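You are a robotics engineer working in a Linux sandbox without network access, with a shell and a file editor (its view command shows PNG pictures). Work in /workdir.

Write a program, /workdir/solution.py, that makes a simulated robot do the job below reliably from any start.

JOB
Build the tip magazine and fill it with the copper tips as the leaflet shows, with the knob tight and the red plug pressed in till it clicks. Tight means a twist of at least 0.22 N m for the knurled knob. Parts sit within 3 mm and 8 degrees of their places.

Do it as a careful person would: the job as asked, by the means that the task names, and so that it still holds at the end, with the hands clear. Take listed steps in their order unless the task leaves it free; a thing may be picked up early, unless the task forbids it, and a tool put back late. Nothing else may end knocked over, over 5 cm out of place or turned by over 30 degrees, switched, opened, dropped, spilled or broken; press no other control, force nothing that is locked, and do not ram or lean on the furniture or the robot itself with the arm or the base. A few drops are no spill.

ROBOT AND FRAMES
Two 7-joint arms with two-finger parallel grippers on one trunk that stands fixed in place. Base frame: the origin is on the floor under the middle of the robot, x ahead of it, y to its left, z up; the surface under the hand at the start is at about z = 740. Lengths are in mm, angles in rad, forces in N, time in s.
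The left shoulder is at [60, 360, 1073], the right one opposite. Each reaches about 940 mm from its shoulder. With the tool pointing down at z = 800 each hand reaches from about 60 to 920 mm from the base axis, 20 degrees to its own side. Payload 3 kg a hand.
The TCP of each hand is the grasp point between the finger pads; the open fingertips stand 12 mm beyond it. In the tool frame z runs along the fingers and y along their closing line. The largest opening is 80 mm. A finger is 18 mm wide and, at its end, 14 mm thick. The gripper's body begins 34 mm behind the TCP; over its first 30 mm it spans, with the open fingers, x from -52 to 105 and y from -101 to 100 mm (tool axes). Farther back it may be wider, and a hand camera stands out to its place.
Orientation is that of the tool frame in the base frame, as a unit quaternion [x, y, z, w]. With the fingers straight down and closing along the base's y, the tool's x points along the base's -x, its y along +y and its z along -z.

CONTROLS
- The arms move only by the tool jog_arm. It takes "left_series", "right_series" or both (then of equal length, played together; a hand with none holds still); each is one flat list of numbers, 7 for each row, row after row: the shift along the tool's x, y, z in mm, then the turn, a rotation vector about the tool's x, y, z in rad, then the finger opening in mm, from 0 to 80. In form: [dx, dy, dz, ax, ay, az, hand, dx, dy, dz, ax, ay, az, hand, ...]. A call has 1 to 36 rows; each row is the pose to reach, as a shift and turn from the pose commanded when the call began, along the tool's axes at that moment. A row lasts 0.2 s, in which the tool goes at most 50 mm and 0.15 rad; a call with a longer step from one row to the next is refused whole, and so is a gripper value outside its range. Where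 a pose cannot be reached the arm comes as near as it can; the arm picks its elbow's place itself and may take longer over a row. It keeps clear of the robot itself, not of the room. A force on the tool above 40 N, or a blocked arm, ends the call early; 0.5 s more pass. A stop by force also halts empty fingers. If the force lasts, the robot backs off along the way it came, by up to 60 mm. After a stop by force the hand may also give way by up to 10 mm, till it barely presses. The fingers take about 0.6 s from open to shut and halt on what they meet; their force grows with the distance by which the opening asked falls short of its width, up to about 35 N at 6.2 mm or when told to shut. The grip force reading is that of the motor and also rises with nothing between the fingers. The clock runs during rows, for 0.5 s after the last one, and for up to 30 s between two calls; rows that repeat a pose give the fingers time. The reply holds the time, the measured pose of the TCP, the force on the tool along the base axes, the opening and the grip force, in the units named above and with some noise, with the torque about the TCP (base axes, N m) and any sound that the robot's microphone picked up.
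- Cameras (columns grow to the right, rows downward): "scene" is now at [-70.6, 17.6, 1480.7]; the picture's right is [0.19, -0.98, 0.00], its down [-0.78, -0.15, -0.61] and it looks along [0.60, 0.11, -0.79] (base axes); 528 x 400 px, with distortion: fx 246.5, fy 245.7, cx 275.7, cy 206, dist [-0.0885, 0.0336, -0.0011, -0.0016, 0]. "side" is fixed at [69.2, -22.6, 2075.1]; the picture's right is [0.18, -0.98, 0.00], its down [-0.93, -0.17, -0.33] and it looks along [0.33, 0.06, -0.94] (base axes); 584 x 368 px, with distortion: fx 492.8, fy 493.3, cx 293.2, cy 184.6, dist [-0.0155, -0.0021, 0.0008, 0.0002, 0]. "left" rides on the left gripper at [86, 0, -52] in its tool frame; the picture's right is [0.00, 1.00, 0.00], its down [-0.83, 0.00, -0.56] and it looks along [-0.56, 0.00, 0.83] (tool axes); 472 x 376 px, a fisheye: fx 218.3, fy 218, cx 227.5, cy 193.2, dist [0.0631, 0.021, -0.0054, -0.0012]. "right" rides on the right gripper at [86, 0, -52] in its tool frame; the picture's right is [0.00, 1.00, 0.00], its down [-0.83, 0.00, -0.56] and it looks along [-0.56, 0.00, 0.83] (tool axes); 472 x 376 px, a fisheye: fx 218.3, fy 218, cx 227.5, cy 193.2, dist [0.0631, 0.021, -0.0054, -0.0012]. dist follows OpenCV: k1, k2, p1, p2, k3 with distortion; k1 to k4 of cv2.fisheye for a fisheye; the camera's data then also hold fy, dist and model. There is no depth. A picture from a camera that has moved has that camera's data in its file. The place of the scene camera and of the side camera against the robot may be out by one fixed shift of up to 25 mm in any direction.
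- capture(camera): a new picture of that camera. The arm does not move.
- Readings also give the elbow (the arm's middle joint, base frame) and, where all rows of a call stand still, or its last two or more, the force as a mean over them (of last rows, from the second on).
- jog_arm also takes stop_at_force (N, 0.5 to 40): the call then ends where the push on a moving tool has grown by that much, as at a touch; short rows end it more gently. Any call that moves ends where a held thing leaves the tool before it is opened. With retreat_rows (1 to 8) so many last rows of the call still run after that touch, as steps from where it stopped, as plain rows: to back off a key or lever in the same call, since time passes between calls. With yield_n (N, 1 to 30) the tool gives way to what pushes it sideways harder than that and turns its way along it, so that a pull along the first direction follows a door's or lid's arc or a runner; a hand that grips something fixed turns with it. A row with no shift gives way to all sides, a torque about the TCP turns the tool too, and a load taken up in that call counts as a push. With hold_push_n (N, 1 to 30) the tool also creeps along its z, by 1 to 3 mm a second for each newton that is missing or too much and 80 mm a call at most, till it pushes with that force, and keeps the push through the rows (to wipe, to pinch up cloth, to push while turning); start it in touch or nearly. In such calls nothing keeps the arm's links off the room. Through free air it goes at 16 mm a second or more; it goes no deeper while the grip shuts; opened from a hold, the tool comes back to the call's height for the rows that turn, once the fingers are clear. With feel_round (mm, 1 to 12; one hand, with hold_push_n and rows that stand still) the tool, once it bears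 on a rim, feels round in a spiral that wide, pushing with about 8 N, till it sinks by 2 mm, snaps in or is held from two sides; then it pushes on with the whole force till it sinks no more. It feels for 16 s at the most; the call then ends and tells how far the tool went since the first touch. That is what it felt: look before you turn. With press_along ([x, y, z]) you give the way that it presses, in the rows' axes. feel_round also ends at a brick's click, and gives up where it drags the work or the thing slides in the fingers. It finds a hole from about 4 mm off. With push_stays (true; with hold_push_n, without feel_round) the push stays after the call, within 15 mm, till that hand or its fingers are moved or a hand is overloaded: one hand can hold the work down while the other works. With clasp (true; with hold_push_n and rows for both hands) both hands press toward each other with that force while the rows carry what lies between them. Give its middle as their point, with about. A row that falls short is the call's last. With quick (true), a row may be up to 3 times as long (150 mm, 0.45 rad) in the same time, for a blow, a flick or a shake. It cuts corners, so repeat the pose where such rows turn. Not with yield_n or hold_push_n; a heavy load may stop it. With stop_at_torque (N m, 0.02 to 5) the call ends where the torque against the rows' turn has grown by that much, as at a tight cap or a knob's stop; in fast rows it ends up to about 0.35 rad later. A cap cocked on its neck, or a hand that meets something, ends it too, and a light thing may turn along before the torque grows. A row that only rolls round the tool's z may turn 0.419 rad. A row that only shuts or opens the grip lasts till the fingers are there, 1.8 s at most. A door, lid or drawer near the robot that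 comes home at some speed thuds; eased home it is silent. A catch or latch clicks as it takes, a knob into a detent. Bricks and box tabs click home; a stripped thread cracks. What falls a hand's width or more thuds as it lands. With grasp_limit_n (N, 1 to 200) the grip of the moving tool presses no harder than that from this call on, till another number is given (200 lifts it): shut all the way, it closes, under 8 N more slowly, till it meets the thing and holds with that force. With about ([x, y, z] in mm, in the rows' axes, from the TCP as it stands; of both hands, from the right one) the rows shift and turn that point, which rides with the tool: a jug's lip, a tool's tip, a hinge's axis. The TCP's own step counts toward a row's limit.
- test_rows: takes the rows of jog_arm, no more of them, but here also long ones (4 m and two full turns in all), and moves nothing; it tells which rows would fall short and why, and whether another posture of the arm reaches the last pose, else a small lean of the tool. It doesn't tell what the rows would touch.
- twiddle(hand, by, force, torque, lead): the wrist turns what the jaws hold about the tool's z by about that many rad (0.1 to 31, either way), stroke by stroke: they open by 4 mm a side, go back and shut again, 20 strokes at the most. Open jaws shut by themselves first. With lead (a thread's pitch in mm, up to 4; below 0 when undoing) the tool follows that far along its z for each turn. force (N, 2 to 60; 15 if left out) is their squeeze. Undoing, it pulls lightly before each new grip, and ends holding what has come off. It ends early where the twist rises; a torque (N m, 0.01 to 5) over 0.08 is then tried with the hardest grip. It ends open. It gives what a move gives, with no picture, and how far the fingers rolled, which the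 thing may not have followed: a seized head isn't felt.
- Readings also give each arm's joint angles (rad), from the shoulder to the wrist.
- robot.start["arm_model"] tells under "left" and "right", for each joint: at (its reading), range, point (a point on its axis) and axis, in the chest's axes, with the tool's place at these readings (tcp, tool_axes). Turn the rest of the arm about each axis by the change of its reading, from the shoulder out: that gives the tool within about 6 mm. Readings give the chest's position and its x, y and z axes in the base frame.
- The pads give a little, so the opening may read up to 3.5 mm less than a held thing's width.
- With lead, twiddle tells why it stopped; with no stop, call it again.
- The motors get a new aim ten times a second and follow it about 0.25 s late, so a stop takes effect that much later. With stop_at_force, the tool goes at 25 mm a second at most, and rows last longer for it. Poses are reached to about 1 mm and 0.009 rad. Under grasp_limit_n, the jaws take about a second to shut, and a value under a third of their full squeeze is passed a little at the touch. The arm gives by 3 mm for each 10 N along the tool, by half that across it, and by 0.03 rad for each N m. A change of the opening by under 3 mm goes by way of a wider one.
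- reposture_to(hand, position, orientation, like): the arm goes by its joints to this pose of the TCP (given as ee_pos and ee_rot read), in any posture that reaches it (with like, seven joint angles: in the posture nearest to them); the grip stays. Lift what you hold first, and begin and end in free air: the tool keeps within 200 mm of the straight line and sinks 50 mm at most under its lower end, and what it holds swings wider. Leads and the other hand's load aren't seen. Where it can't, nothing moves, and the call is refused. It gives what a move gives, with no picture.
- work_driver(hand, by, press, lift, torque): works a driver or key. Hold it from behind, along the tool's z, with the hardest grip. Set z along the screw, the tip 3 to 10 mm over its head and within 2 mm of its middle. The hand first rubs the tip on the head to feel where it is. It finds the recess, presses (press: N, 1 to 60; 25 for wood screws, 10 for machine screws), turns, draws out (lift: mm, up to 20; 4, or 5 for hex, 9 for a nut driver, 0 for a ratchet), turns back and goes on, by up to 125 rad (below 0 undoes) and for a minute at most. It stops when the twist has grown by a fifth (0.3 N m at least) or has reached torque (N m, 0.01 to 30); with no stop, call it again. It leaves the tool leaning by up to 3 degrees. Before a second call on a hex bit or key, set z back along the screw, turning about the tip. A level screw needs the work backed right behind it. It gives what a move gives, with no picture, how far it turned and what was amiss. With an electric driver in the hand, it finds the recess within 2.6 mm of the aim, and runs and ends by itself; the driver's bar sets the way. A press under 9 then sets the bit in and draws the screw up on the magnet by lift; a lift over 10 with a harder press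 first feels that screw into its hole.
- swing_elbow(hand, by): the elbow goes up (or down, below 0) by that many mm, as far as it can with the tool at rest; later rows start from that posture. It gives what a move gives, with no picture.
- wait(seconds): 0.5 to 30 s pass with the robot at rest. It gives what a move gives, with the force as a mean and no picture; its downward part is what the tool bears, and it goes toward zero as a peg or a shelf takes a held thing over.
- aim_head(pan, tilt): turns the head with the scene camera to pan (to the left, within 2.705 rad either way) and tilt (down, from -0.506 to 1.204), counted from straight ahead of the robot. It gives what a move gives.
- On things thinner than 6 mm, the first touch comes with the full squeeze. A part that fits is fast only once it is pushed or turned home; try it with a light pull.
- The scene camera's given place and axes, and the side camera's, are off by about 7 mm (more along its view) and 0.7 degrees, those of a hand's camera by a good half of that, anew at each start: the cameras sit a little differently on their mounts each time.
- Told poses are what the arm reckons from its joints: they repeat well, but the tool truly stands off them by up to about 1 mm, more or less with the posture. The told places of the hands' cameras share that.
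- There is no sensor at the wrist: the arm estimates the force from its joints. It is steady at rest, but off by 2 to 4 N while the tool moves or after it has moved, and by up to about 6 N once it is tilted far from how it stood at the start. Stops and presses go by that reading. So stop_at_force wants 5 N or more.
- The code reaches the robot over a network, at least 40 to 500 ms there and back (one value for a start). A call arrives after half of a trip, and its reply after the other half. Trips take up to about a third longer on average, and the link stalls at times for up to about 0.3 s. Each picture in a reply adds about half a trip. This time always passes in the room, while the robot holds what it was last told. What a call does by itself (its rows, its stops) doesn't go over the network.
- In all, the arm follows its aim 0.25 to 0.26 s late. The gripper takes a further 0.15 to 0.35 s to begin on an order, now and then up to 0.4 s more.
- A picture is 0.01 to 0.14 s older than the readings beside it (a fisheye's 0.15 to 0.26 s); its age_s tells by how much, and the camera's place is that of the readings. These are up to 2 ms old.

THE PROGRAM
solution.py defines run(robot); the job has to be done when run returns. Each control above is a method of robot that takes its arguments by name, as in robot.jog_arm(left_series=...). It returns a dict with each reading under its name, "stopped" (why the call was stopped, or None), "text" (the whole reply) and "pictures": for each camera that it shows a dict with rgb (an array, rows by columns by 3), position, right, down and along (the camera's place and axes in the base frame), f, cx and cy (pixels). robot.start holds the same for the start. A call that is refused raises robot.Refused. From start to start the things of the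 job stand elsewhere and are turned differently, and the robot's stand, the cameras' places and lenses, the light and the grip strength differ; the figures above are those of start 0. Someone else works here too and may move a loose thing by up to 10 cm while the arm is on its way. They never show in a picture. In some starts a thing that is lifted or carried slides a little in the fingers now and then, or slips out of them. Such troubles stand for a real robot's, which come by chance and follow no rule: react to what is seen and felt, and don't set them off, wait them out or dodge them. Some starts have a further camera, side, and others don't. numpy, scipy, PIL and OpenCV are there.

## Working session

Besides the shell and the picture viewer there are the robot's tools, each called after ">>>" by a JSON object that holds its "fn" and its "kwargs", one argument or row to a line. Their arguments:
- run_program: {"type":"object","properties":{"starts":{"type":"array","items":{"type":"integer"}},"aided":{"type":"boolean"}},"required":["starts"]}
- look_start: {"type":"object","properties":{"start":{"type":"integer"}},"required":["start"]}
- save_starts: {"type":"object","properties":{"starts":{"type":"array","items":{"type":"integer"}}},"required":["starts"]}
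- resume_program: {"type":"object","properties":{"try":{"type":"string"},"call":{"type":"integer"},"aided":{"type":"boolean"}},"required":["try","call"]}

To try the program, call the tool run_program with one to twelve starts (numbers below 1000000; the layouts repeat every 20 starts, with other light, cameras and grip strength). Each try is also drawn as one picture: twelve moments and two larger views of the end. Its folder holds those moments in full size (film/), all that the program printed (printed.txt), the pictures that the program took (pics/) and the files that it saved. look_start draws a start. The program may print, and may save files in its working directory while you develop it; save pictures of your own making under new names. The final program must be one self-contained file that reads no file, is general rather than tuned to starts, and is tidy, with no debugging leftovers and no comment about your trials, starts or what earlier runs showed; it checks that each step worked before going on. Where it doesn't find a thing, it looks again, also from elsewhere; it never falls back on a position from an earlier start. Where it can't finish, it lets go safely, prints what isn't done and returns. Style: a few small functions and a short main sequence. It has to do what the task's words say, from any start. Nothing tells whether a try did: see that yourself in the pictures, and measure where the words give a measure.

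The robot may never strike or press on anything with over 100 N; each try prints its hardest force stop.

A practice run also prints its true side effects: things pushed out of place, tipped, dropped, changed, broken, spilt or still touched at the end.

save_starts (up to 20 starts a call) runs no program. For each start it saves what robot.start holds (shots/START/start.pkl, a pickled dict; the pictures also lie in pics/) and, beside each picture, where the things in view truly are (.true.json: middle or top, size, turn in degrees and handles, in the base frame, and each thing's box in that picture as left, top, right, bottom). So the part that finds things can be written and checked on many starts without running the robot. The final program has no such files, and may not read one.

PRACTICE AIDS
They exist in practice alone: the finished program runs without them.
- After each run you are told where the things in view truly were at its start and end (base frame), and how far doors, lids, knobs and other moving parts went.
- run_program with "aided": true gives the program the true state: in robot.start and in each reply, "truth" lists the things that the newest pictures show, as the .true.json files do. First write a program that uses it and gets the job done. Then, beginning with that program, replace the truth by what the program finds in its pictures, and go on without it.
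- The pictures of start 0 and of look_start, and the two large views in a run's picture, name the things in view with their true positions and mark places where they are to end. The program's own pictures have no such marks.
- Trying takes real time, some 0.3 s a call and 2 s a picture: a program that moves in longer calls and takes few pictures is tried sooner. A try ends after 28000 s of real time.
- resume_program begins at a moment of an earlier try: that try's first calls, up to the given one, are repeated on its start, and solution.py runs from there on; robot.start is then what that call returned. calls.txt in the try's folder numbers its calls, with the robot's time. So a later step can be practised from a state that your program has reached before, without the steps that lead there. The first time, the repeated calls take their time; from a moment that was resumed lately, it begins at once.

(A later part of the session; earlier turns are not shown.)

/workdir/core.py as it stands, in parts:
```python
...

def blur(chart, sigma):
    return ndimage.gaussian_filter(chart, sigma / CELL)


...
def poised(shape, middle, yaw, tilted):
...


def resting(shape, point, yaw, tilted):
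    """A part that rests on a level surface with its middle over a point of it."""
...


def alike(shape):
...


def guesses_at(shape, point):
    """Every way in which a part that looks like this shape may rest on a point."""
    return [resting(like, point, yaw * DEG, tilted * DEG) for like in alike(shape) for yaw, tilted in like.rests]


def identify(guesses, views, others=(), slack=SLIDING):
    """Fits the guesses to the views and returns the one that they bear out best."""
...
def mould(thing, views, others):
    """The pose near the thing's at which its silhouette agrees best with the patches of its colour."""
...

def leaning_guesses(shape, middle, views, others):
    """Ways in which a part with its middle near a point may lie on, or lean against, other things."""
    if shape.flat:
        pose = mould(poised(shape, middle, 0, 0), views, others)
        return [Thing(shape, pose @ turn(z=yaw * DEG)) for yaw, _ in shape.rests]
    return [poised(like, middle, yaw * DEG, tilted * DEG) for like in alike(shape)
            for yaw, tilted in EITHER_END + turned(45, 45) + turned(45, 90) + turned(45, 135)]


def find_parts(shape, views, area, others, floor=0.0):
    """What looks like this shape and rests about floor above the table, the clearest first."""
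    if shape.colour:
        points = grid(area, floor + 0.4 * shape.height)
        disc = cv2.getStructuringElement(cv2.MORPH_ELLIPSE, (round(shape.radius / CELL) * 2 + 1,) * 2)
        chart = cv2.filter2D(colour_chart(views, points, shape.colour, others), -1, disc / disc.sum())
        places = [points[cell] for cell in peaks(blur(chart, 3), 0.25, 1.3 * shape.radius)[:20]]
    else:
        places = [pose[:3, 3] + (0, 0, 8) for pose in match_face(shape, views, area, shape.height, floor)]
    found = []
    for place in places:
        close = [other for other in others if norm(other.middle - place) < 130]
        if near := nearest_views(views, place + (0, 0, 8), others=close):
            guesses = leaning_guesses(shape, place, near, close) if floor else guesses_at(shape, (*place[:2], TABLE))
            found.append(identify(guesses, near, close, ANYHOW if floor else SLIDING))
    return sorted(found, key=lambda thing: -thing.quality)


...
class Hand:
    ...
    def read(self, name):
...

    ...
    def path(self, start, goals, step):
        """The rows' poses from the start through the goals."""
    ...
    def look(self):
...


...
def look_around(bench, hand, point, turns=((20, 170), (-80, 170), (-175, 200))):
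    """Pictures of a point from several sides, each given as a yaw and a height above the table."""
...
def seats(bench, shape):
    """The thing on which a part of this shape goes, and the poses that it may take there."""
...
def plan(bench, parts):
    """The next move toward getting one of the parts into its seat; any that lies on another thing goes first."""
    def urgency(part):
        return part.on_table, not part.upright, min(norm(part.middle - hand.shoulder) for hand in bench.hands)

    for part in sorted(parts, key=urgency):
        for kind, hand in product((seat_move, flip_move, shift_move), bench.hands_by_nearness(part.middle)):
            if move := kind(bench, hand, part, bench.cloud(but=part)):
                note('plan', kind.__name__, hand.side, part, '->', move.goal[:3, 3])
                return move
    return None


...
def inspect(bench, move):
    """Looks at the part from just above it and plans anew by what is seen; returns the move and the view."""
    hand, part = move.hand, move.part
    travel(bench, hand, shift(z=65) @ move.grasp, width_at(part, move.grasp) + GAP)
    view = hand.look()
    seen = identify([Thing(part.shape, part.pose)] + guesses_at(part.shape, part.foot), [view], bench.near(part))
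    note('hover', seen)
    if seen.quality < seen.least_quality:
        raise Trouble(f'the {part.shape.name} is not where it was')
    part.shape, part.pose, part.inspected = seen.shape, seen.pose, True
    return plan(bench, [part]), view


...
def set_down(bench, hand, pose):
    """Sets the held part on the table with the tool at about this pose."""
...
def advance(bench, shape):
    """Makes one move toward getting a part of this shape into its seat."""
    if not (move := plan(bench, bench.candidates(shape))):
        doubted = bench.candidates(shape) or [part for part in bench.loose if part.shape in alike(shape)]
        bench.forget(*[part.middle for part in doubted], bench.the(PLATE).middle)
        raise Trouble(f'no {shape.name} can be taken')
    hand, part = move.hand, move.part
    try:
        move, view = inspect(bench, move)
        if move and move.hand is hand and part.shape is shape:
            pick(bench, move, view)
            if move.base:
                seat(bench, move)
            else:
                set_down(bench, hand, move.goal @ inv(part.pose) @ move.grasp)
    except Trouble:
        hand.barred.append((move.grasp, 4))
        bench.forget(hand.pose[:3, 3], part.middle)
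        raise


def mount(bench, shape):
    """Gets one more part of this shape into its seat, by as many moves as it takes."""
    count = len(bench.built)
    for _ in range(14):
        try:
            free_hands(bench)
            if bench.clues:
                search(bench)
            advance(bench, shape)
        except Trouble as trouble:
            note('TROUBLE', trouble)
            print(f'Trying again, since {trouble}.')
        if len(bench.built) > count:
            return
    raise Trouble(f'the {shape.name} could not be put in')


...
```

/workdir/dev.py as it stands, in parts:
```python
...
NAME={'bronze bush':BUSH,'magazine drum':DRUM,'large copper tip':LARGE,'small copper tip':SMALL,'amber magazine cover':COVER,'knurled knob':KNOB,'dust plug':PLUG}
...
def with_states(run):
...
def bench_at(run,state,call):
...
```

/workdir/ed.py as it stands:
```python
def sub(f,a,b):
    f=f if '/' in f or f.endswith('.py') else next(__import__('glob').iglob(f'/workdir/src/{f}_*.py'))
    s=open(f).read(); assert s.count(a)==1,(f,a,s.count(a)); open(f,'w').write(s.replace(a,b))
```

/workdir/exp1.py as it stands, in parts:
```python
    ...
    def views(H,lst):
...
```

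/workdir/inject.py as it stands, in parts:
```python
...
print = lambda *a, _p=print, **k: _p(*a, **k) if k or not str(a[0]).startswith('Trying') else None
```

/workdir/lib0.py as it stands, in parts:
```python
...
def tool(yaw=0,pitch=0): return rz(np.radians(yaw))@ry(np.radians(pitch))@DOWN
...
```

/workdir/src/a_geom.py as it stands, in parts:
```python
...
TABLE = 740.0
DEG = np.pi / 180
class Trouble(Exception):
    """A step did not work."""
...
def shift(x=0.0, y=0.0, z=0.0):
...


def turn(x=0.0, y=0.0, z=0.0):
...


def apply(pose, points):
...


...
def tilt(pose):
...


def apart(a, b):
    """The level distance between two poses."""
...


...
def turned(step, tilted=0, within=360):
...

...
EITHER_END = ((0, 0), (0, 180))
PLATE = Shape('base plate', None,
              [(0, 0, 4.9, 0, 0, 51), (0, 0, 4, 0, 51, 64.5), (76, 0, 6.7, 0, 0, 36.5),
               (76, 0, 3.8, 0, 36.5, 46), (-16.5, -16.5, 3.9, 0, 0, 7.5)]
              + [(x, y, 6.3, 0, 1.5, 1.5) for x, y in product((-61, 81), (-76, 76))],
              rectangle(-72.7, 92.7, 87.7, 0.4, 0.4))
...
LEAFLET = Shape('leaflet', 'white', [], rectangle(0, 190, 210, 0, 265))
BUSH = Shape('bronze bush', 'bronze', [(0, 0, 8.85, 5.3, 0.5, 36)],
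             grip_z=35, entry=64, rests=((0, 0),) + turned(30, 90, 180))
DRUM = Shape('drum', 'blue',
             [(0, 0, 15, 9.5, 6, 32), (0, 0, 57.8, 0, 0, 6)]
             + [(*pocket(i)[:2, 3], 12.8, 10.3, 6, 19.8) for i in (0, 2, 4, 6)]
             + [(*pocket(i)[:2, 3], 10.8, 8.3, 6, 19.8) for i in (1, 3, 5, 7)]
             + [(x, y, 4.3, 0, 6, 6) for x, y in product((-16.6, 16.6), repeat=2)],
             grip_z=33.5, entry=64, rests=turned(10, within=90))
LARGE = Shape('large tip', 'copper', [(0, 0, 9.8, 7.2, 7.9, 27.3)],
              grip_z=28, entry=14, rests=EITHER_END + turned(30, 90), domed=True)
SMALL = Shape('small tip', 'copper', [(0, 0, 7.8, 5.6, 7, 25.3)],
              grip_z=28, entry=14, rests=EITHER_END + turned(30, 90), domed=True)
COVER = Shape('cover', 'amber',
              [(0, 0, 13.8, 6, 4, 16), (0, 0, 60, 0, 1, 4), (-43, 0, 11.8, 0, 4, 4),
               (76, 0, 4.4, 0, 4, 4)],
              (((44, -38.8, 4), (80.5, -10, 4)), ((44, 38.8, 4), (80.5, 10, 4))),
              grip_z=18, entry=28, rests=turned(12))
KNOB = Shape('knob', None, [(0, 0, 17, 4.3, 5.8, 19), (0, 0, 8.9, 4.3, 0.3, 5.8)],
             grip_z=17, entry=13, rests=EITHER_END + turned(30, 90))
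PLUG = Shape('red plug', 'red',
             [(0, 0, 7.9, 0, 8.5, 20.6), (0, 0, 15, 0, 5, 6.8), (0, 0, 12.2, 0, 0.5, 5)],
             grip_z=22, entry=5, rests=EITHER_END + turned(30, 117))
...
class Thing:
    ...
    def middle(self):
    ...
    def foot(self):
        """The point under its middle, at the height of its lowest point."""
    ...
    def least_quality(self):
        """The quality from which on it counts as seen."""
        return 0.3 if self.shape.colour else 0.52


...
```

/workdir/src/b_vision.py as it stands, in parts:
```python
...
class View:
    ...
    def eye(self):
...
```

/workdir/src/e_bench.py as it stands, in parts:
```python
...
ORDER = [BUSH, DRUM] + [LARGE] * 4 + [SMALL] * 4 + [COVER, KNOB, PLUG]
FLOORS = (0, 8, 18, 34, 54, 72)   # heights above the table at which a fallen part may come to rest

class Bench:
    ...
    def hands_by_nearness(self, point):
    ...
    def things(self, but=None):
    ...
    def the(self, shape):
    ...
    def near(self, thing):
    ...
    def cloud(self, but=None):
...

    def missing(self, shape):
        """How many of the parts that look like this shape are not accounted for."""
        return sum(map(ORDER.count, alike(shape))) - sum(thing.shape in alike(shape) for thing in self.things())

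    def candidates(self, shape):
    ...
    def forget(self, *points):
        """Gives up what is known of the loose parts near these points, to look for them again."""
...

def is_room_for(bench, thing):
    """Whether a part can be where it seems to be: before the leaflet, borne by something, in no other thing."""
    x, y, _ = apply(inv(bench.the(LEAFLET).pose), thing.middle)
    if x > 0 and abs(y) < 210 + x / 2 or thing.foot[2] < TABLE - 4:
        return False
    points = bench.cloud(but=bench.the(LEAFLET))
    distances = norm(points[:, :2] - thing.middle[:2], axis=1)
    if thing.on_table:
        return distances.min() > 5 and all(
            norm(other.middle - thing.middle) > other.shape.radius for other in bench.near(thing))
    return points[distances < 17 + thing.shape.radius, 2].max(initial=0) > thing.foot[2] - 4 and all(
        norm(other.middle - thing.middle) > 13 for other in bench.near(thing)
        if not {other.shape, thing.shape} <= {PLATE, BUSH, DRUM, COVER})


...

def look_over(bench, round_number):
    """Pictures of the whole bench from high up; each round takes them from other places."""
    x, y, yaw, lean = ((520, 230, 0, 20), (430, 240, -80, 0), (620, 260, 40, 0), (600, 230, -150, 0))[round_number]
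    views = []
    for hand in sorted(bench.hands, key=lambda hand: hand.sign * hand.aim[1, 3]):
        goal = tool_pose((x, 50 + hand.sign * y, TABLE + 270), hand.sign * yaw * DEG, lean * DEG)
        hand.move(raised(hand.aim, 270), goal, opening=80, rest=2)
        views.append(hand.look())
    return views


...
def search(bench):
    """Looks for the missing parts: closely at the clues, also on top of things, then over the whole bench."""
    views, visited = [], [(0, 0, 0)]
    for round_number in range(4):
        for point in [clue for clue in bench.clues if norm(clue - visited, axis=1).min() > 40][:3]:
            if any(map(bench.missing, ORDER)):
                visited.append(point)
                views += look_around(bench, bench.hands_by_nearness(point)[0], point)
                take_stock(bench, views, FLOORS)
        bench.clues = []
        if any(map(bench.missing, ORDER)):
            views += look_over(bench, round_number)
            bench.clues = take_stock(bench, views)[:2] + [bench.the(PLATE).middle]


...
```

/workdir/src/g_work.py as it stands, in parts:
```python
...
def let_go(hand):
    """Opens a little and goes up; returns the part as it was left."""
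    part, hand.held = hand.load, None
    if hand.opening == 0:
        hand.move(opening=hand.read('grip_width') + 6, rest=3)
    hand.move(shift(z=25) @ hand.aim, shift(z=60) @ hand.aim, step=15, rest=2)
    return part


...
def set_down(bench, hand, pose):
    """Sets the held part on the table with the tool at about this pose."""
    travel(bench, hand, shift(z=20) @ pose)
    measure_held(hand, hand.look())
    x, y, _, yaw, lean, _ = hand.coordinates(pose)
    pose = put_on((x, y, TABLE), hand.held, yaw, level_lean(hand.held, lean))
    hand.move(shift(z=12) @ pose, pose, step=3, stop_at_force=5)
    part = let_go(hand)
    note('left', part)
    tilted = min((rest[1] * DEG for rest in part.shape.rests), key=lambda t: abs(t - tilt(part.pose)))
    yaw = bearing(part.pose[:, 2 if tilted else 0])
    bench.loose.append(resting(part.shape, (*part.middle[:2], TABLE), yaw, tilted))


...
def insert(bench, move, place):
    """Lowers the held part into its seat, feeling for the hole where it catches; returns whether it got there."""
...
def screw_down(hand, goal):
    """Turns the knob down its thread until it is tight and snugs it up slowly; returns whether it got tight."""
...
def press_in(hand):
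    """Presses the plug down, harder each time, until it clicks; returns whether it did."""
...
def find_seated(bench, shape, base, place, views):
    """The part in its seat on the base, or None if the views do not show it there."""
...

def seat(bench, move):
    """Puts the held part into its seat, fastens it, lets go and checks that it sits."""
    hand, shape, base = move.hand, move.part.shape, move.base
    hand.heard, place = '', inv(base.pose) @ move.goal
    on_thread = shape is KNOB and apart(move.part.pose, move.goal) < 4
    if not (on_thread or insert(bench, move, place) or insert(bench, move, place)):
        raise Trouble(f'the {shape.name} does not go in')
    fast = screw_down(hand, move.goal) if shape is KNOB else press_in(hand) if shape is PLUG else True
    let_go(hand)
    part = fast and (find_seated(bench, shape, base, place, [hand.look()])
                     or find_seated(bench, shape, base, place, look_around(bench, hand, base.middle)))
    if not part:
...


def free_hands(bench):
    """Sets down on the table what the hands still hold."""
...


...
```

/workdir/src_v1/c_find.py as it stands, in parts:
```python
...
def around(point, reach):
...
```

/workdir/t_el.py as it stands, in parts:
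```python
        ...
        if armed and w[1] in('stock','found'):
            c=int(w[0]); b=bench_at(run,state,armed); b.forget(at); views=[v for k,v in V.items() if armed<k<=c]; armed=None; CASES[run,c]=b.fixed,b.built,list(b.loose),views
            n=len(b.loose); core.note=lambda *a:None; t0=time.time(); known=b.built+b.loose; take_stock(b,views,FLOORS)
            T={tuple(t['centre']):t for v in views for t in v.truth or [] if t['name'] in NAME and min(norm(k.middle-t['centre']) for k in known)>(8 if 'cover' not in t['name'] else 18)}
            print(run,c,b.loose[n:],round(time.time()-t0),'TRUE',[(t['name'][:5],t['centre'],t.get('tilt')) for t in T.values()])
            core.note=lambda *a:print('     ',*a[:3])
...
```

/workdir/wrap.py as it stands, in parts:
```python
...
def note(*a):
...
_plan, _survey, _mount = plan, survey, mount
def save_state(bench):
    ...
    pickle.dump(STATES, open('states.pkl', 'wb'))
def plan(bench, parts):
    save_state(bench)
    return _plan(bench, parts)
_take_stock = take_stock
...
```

```bash
cd /workdir && python3 - <<'E'
from ed import sub
sub('c','''def guesses_at(shape, point):
    """Every way in which a part that looks like this shape may rest on a point."""
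    return [resting(like, point, yaw * DEG, tilted * DEG) for like in alike(shape) for yaw, tilted in like.rests]
''','''def guesses_at(shapes, point):
    """Every way in which a part of one of these shapes may rest on a point."""
    return [resting(shape, point, yaw * DEG, tilted * DEG) for shape in shapes for yaw, tilted in shape.rests]
''')
sub('c','''def leaning_guesses(shape, middle, views, others):''','''def leaning_guesses(shapes, middle, views, others):''')
sub('c','''    if shape.flat:
        pose = mould(poised(shape, middle, 0, 0), views, others)
        return [Thing(shape, pose @ turn(z=yaw * DEG)) for yaw, _ in shape.rests]
    return [poised(like, middle, yaw * DEG, tilted * DEG) for like in alike(shape)
''','''    if shapes[0].flat:
        pose = mould(poised(shapes[0], middle, 0, 0), views, others)
        return [Thing(shapes[0], pose @ turn(z=yaw * DEG)) for yaw, _ in shapes[0].rests]
    return [poised(shape, middle, yaw * DEG, tilted * DEG) for shape in shapes
''')
sub('c','''def find_parts(shape, views, area, others, floor=0.0):
    """What looks like this shape and rests about floor above the table, the clearest first."""
''','''def find_parts(shapes, views, area, others, floor=0.0):
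    """What looks like one of these shapes and rests about floor above the table."""
    shape = shapes[0]
''')
sub('c','''leaning_guesses(shape, place, near, close) if floor else guesses_at(shape, (*place[:2], TABLE))''','''leaning_guesses(shapes, place, near, close) if floor else guesses_at(shapes, (*place[:2], TABLE))''')
sub('c','''    return sorted(found, key=lambda thing: -thing.quality)
''','''    return found
''')
sub('c','''def blur(''','''def around(point, ahead, aside):
    return point[0] - ahead, point[0] + ahead, point[1] - aside, point[1] + aside


def blur(''')
sub('e','FLOORS = (0, 8, 18, 34, 54, 72)','FLOORS = (8, 18, 34, 54, 72)')
sub('e','''    def missing(self, shape):
        """How many of the parts that look like this shape are not accounted for."""
        return sum(map(ORDER.count, alike(shape))) - sum(thing.shape in alike(shape) for thing in self.things())
''','''    def missing(self, *shapes):
        """How many parts of these shapes are not accounted for."""
        return sum(shape in shapes for shape in ORDER) - sum(thing.shape in shapes for thing in self.things())
''')
s=open('src/e_bench.py').read()
a=s.index('def is_room_for('); b=s.index('def look_over')
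s=s[:a]+'''def is_borne(bench, thing):
    """Whether there is another thing on which the part can lie or lean."""
    points = bench.cloud(but=bench.the(LEAFLET))
    under = points[norm(points[:, :2] - thing.middle[:2], axis=1) < 17 + thing.shape.radius]
    return TABLE - 4 < thing.foot[2] < under[:, 2].max(initial=0) + 4


def is_room_for(bench, thing):
    """Whether a part can be where it seems to be: before the leaflet and in no other thing."""
    x, y, _ = apply(inv(bench.the(LEAFLET).pose), thing.middle)
    if x > -5 and abs(y) < 210 + x / 2:
        return False
    if thing.on_table:
        return norm(bench.cloud()[:, :2] - thing.middle[:2], axis=1).min() > 5 and all(
            norm(other.middle - thing.middle) > max(13, other.shape.radius) for other in bench.near(thing))
    return all(norm(other.middle - thing.middle) > (28 if other in bench.loose else 13) for other in bench.near(thing)
               if not {other.shape, thing.shape} <= {PLATE, BUSH, DRUM, COVER})


def sightings(bench, shapes, views, clue):
    """What looks like a missing part of these shapes: on the table, or on other things near the clue."""
    shapes = [shape for shape in shapes if bench.missing(shape) > 0]
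    others = bench.things(but=bench.the(LEAFLET))
    found = find_parts(shapes, views, around(bench.the(PLATE).middle, 370, 620), others)
    for floor in () if clue is None else FLOORS:
        leaning = find_parts(shapes, views, around(clue, 200, 200), others, floor)
        found += [thing for thing in leaning if is_borne(bench, thing)]
    return sorted(found, key=lambda thing: -thing.quality * (1.15 if abs(thing.foot[2] - TABLE) < 0.1 else 1))


def take_stock(bench, views, clue=None):
    """Enters the missing parts that the views show; returns the places of what was not made out."""
    doubtful = []
    for shapes in ((DRUM,), (COVER,), (BUSH,), (LARGE, SMALL), (PLUG,), (KNOB,)):
        for thing in sightings(bench, shapes, views, clue) if bench.missing(*shapes) else ():
            if bench.missing(*shapes) and is_room_for(bench, thing):
                if thing.quality > thing.least_quality:
                    bench.loose.append(thing)
                    note('found', thing)
                else:
                    doubtful.append(thing.middle)
    note('stock', [s.name for s in set(ORDER) if bench.missing(s)])
    return doubtful


'''+s[b:]
s=s.replace('any(map(bench.missing, ORDER))','bench.missing(*ORDER)').replace('take_stock(bench, views, FLOORS)','take_stock(bench, views, point)')
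open('src/e_bench.py','w').write(s)
sub('f','''def plan(bench, parts):''','''def plan(bench, parts, hands=None):''')
sub('f','''        for kind, hand in product((seat_move, flip_move, shift_move), bench.hands_by_nearness(part.middle)):''','''        for kind, hand in product((seat_move, flip_move, shift_move), hands or bench.hands_by_nearness(part.middle)):''')
sub('g','''    view = hand.look()
    seen = identify([Thing(part.shape, part.pose)] + guesses_at(part.shape, part.foot), [view], bench.near(part))
    note('hover', seen)
    if seen.quality < seen.least_quality:
''','''    view = hand.look()
    known = identify([Thing(part.shape, part.pose)], [view], bench.near(part))
    fresh = identify(guesses_at(alike(part.shape), part.foot), [view], bench.near(part))
    seen = fresh if fresh.quality > max(0.48, 1.08 * known.quality) else known
    note('hover', seen)
    if seen.quality < 0.85 * seen.least_quality:
''')
sub('g','''    return plan(bench, [part]), view
''','''    return plan(bench, [part], [hand]), view
''')
sub('g','''    hand, part = move.hand, move.part
    try:
        move, view = inspect(bench, move)
        if move and move.hand is hand and part.shape is shape:
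''','''    hand, part, grasp = move.hand, move.part, move.grasp
    try:
        move, view = inspect(bench, move)
        if not move:
            hand.barred.append((grasp, 8))
        elif part.shape is shape:
            grasp = move.grasp
''')
sub('g','''                set_down(bench, hand, move.goal @ inv(part.pose) @ move.grasp)
    except Trouble:
        hand.barred.append((move.grasp, 4))
''','''                set_down(bench, hand, move.goal @ inv(part.pose) @ grasp)
    except Trouble:
        hand.barred.append((grasp, 4))
''')
sub('g','''    count = len(bench.built)
    for _ in range(14):
''','''    count = len(bench.built)
    for attempt in range(20):
        for hand in bench.hands if attempt % 10 == 0 else ():
            hand.barred.clear()
''')
sub('wrap.py','''def plan(bench, parts):
    save_state(bench)
    return _plan(bench, parts)''','''def plan(bench, *a):
    save_state(bench)
    return _plan(bench, *a)''')
s=open('t_el.py').read().replace("take_stock(b,views,FLOORS)","take_stock(b,views,views[0].tool[:3,3])").replace("b.forget(at);","b.forget(at,[v for k,v in V.items() if k>armed][0].tool[:3,3]);")
s=s[:s.index("            print(run,c,")]+'''            bad=[p for p in b.loose[n:] if not any(NAME[t['name']] is p.shape and norm(p.middle-t['centre'])<(5 if p.shape is not COVER else 17) and abs(tilt(p.pose)/DEG-t['tilt'])<16 for t in T.values())]
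            if bad or b.missing(*ORDER): print(run,c,'BAD',bad,'missing',b.missing(*ORDER),'TRUE',[(t['name'][:5],t['centre'],t.get('tilt')) for t in T.values()])
            else: print('ok',end=' ')
'''
open('t_el.py','w').write(s)
E
(python3 t_el.py 013 014 016 > v/o1.txt 2>&1 &) ; python3 t_el.py 022; sleep 45; cat v/o1.txt
```

```text
ok 022_start102 119 BAD [large tip q0.53 [425.5  86.5 749.7] t90 b-152] missing 0 TRUE [('large', [426.0, 88.0, 754.0], 26)]
ok 022_start102 217 BAD [] missing 1 TRUE [('small', [522.0, -66.0, 748.0], 90), ('dust ', [468.0, -62.0, 752.0], 117)]
022_start102 311 BAD [small tip q0.38 [656.4  -3.2 757.7] t44 b95] missing 0 TRUE [('small', [659.0, -9.0, 771.0], 0)]
ok ok ok ok ok ok ok ok ok ok ok ok ok ok ok ok ok ok ok ok ok ok ok ok ok ok ok 013_start5 270 BAD [small tip q0.44 [590.6  40.4 770.9] t136 b160] missing 1 TRUE [('small', [556.0, 12.0, 771.0], 40), ('small', [589.0, 41.0, 767.0], 90)]
ok ok ok ok ok ok ok ok ok 014_start14 63 BAD [] missing 1 TRUE [('magaz', [594.0, 90.0, 770.0], 180)]
ok ok ok ok ok ok ok ok ok ok ok 
```

```bash
cd /workdir && python3 - <<'E'
from ed import sub
s=open('src/a_geom.py').read()
s=s.replace("rests=EITHER_END + turned(30, 90), domed=True","rests=EITHER_END + turned(30, 90) + turned(60, 26), domed=True")
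open('src/a_geom.py','w').write(s)
sub('a','''        """The quality from which on it counts as seen."""
        return 0.3 if self.shape.colour else 0.52
''','''        """The quality from which on it counts as seen; among other things it is partly hidden."""
        return (0.3 if self.on_table else 0.25) if self.shape.colour else 0.5
''')
sub('e','''    if thing.on_table:
        return norm(bench.cloud()[:, :2] - thing.middle[:2], axis=1).min() > 5 and all(
            norm(other.middle - thing.middle) > max(13, other.shape.radius) for other in bench.near(thing))
    return all(norm(other.middle - thing.middle) > (28 if other in bench.loose else 13) for other in bench.near(thing)
               if not {other.shape, thing.shape} <= {PLATE, BUSH, DRUM, COVER})
''','''    return not any(clashes(thing, other, other in bench.loose) for other in bench.near(thing))
''')
sub('e','''def is_room_for(''','''def clashes(thing, other, loose):
    """Whether what seems to be a part is in the other's place; a loose one may have been knocked away."""
    if loose and thing.shape.colour not in (None, other.shape.colour) and thing.quality > 0.5:
        return False
    if thing.on_table and norm(other.cloud[:, :2] - thing.middle[:2], axis=1).min() < 5:
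        return True
    least = max(13, other.shape.radius) if thing.on_table else 28 if loose else 13
    return norm(other.middle - thing.middle) < least and not {other.shape, thing.shape} <= {PLATE, BUSH, DRUM, COVER}


def is_room_for(''')
sub('g','''    """Opens a little and goes up; returns the part as it was left."""
    part, hand.held = hand.load, None
    if hand.opening == 0:
        hand.move(opening=hand.read('grip_width') + 6, rest=3)
    hand.move(shift(z=25) @ hand.aim, shift(z=60) @ hand.aim, step=15, rest=2)
    return part
''','''    """Opens a little and goes up."""
    hand.held = None
    if hand.opening == 0:
        hand.move(opening=hand.read('grip_width') + 6, rest=3)
    hand.move(shift(z=25) @ hand.aim, shift(z=60) @ hand.aim, step=15, rest=2)
''')
sub('g','''    part = let_go(hand)
''','''    part = hand.load
    let_go(hand)
''')
s=open('src/g_work.py').read()
a=s.index('def seat(bench'); b=s.index('def free_hands')
s=s[:a]+'''def put_in(bench, move, place):
    """Puts the held part into its seat and fastens it; returns whether it is fast."""
    hand, shape = move.hand, move.part.shape
    hand.heard, on_thread = '', shape is KNOB and apart(move.part.pose, move.goal) < 4
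    if not (on_thread or insert(bench, move, place) or insert(bench, move, place)):
        raise Trouble(f'the {shape.name} does not go in')
    return screw_down(hand, move.goal) if shape is KNOB else press_in(hand) if shape is PLUG else True


def seat(bench, move):
    """Seats the held part, lets go and checks that it sits; one that slips out over its seat may sit too."""
    hand, shape, base, place = move.hand, move.part.shape, move.base, inv(move.base.pose) @ move.goal
    try:
        fast = put_in(bench, move, place)
    except Trouble as trouble:
        if hand.held or apart(hand.pose, move.goal) > 15:
            raise
        note('TROUBLE', trouble, 'over its seat')
        print(f'Checking the seat, since {trouble}.')
        fast = shape not in (KNOB, PLUG)
    let_go(hand)
    part = fast and (find_seated(bench, shape, base, place, [hand.look()])
                     or find_seated(bench, shape, base, place, look_around(bench, hand, base.middle)))
    if not part:
        raise Trouble(f'the {shape.name} does not sit fast')
    bench.built.append(part)


'''+s[b:]
open('src/g_work.py','w').write(s)
E
cat > t8.py <<'E'
# false-positive test of find_seated: empty seats, from single hover views and from search views
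from dev import *
from collections import defaultdict
R=defaultdict(list); core.note=lambda *a:R[KEY].append((round(a[1],2),round(norm(a[2]),1)))
for run in ['022_start13','022_start107','015_start119','022_start105']:
    V,log,state,N=with_states(run)
    for w in N:
        if len(w)>2 and w[1]=='set' and int(w[0]) in V:
            b=bench_at(run,state,int(w[0])); n=len(b.built)
            if n>12 or state(int(w[0])-1)[1].__len__()==n: continue
            sh=ORDER[n]; base,goals=seats(b,sh); KEY=sh.name
            for g in goals[::36]: find_seated(b,sh,base,inv(base.pose)@g,[V[int(w[0])]])
    b=bench_at(run,state,34); KEY='bush'
    for v in list(V.values())[3:8]: find_seated(b,BUSH,b.fixed[0],np.eye(4),[v])
for k,v in R.items(): print(k,len(v),sorted([(float(a),float(b)) for a,b in v if b<3.5],reverse=True)[:4])
E
python3 t8.py; cat > t9.py <<'E'
# replays the first stock-taking of recorded runs
from dev import *
core.note=lambda *a:None
for run in [os.path.basename(d) for a in sys.argv[1:] for d in sorted(glob.glob(f'runs/{a}*'))]:
    V,log,state,N=with_states(run); c=min(int(w[0]) for w in N if len(w)>1 and w[1]=='plan'); b=bench_at(run,state,c); old=b.loose; b.loose=[]
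    take_stock(b,list(V.values())[:14])
    odd=[t for t in b.loose if not any(o.shape is t.shape and norm(o.middle-t.middle)<3 and abs(tilt(o.pose)-tilt(t.pose))<.1 for o in old)]
    print(run[9:],b.missing(*ORDER),odd or '','%.2f'%min(t.quality/t.least_quality for t in b.loose),end=' | ')
E
python3 t9.py 015 022 014
```

```text
drum 4 [(0.04, 1.7), (0.04, 0.8), (0.03, 1.6)]
large tip 40 [(0.46, 2.9), (0.44, 2.8), (0.43, 3.3), (0.39, 1.4)]
small tip 40 [(0.47, 3.1), (0.45, 3.3), (0.43, 1.5), (0.42, 3.1)]
cover 4 [(0.29, 1.0), (0.22, 1.4), (0.21, 3.2), (0.16, 2.0)]
knob 4 [(0.27, 1.8), (0.2, 3.3)]
red plug 3 [(0.27, 2.2)]
bush 20 [(0.01, 0.9), (0.0, 1.9)]
101 0  1.59 | 104 0  1.44 | 108 0  1.32 | 110 0  1.45 | 111 0  1.35 | 116 0  1.40 | 117 0  1.46 | 118 0 [small tip q0.38 [ 634.2 -209.8  752.6] t0] 1.27 | 119 0  1.46 | 102 0  1.25 | 105 0  1.38 | 107 0  1.42 | 109 0  1.27 | 118 0 [small tip q0.42 [ 569.7 -392.7  751.9] t26 b-29] 1.24 | 13 0  1.22 | 12 0  1.19 | 13 0  1.15 | 14 0  1.31 | 15 0  1.39 | 3 0 [large tip q0.59 [346.9  26.6 753.4] t26 b-171] 1.36 | 
```

```bash
cd /workdir && ls && wc -l src/*.py && cat mk.sh mkinj.sh wrap.py
```

```text
M0.pkl
M1.pkl
M2.pkl
__pycache__
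ba.py
cam.py
cases.pkl
ck.py
core.py
d1.py
d2.py
d3.py
dev.py
dims.py
ed.py
ev.py
exp1.py
exp2.py
exp3.py
exp4.py
exp5.py
exp6.py
extra_t2.py
extra_tight.py
hov.pkl
inject.py
lib0.py
mk.sh
mkinj.sh
mont.py
pics
runs
shots
solution.py
src
src_v1
start0
t1.py
t2.py
t3.py
t4.py
t5.py
t6.py
t7.py
t8.py
t9.py
t_col.py
t_dims.py
t_dome.py
t_el.py
t_find.py
t_held.py
t_hov.py
t_hov2.py
t_hov3.py
t_plan.py
truth.py
v
wrap.py
  285 src/a_geom.py
  200 src/b_vision.py
  174 src/c_find.py
  117 src/d_hand.py
  216 src/e_bench.py
  144 src/f_plan.py
  258 src/g_work.py
 1394 total
cd /workdir; python3 -c "import dev" && cat core.py wrap.py > solution.py
# usage: sh mkinj.sh "DROPS={...}; SPREAD=(10,75)" [resume tuple]
cd /workdir; python3 -c "import dev" && python3 - "$1" "${2:-None}" <<'P'
import sys
w=open('wrap.py').read().replace('#EXTRA',sys.argv[1]+'\n'+open('inject.py').read()).replace('RESUME = None','RESUME = '+sys.argv[2])
open('solution.py','w').write(open('core.py').read()+w)
P


# ======== practice recorder (not part of the final program)
_run = run
CALL = 0
Thing.__repr__ = lambda t: f'{t.shape.name} q{t.quality:.2f} {t.middle.round(1)} t{tilt(t.pose)/DEG:.0f}' + (f' b{bearing(t.pose[:,2])/DEG:.0f}' if tilt(t.pose) > .03 else '')
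def note(*a):
    np.set_printoptions(precision=2, suppress=True, linewidth=170)
    with open('notes.txt', 'a') as f: print(CALL, *[round(float(x), 2) if isinstance(x, (float, np.floating)) else x for x in a], file=f)
def extra(hand):
    return [l for l in hand.reply['text'].split('\n') if not l.startswith(('left_', 'right_', 'chest', 'head', 'left joints', 'right joints'))]
import pickle, time, os
RESUME = None
SHAPES = {s.name: s for s in ORDER + [PLATE, RACK, LEAFLET]}
STATES = {}
_plan, _survey, _mount = plan, survey, mount
def save_state(bench):
    STATES[CALL] = ([[(t.shape.name, t.pose.copy()) for t in l] for l in (bench.fixed, bench.built, bench.loose)], [(h.mount.copy(), h.aim.copy(), h.opening) for h in bench.hands])
    pickle.dump(STATES, open('states.pkl', 'wb'))
def plan(bench, *a):
    save_state(bench)
    return _plan(bench, *a)
_take_stock = take_stock
def take_stock(bench, *a):
    save_state(bench)
    return _take_stock(bench, *a)
def survey(bench):
    if not RESUME: return _survey(bench)
    lists, hands = pickle.load(open(f'/workdir/runs/{RESUME[0]}/states.pkl', 'rb'))[RESUME[1]]
    bench.fixed, bench.built, bench.loose = [[Thing(SHAPES[n], p) for n, p in l] for l in lists]
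    for h, (m, a, o) in zip(bench.hands, hands): h.mount[:] = m; h.aim = a; h.opening = o
STEP = 0
def mount(bench, shape):
    global STEP
    STEP += 1
    if len(bench.built) < STEP: _mount(bench, shape)
#EXTRA
def run(robot):
    log = []
    class Proxy:
        start = robot.start
        Refused = robot.Refused
        def __getattr__(s, name):
            def call(**kw):
                r = getattr(robot, name)(**kw)
                log.append((name, kw, r))
                globals()['CALL'] = len(log)
                if r.get('stopped'): note('STOP', r['stopped'].split(';')[0][11:90])
                return r
            return call
    t0 = time.time()
    try:
        _run(Proxy())
    except Exception as e:
        import traceback; note('CRASH', traceback.format_exc()[-700:]); print('CRASH', e)
    finally:
        for _, _, r in log:
            for p in r['pictures'].values(): p.pop('rgb', None)
        pickle.dump(({k: v for k, v in robot.start.items() if k != 'pictures'}, log), open('log.pkl', 'wb'))
        note('real', round(time.time() - t0), 'cpu', round(time.process_time()))
```

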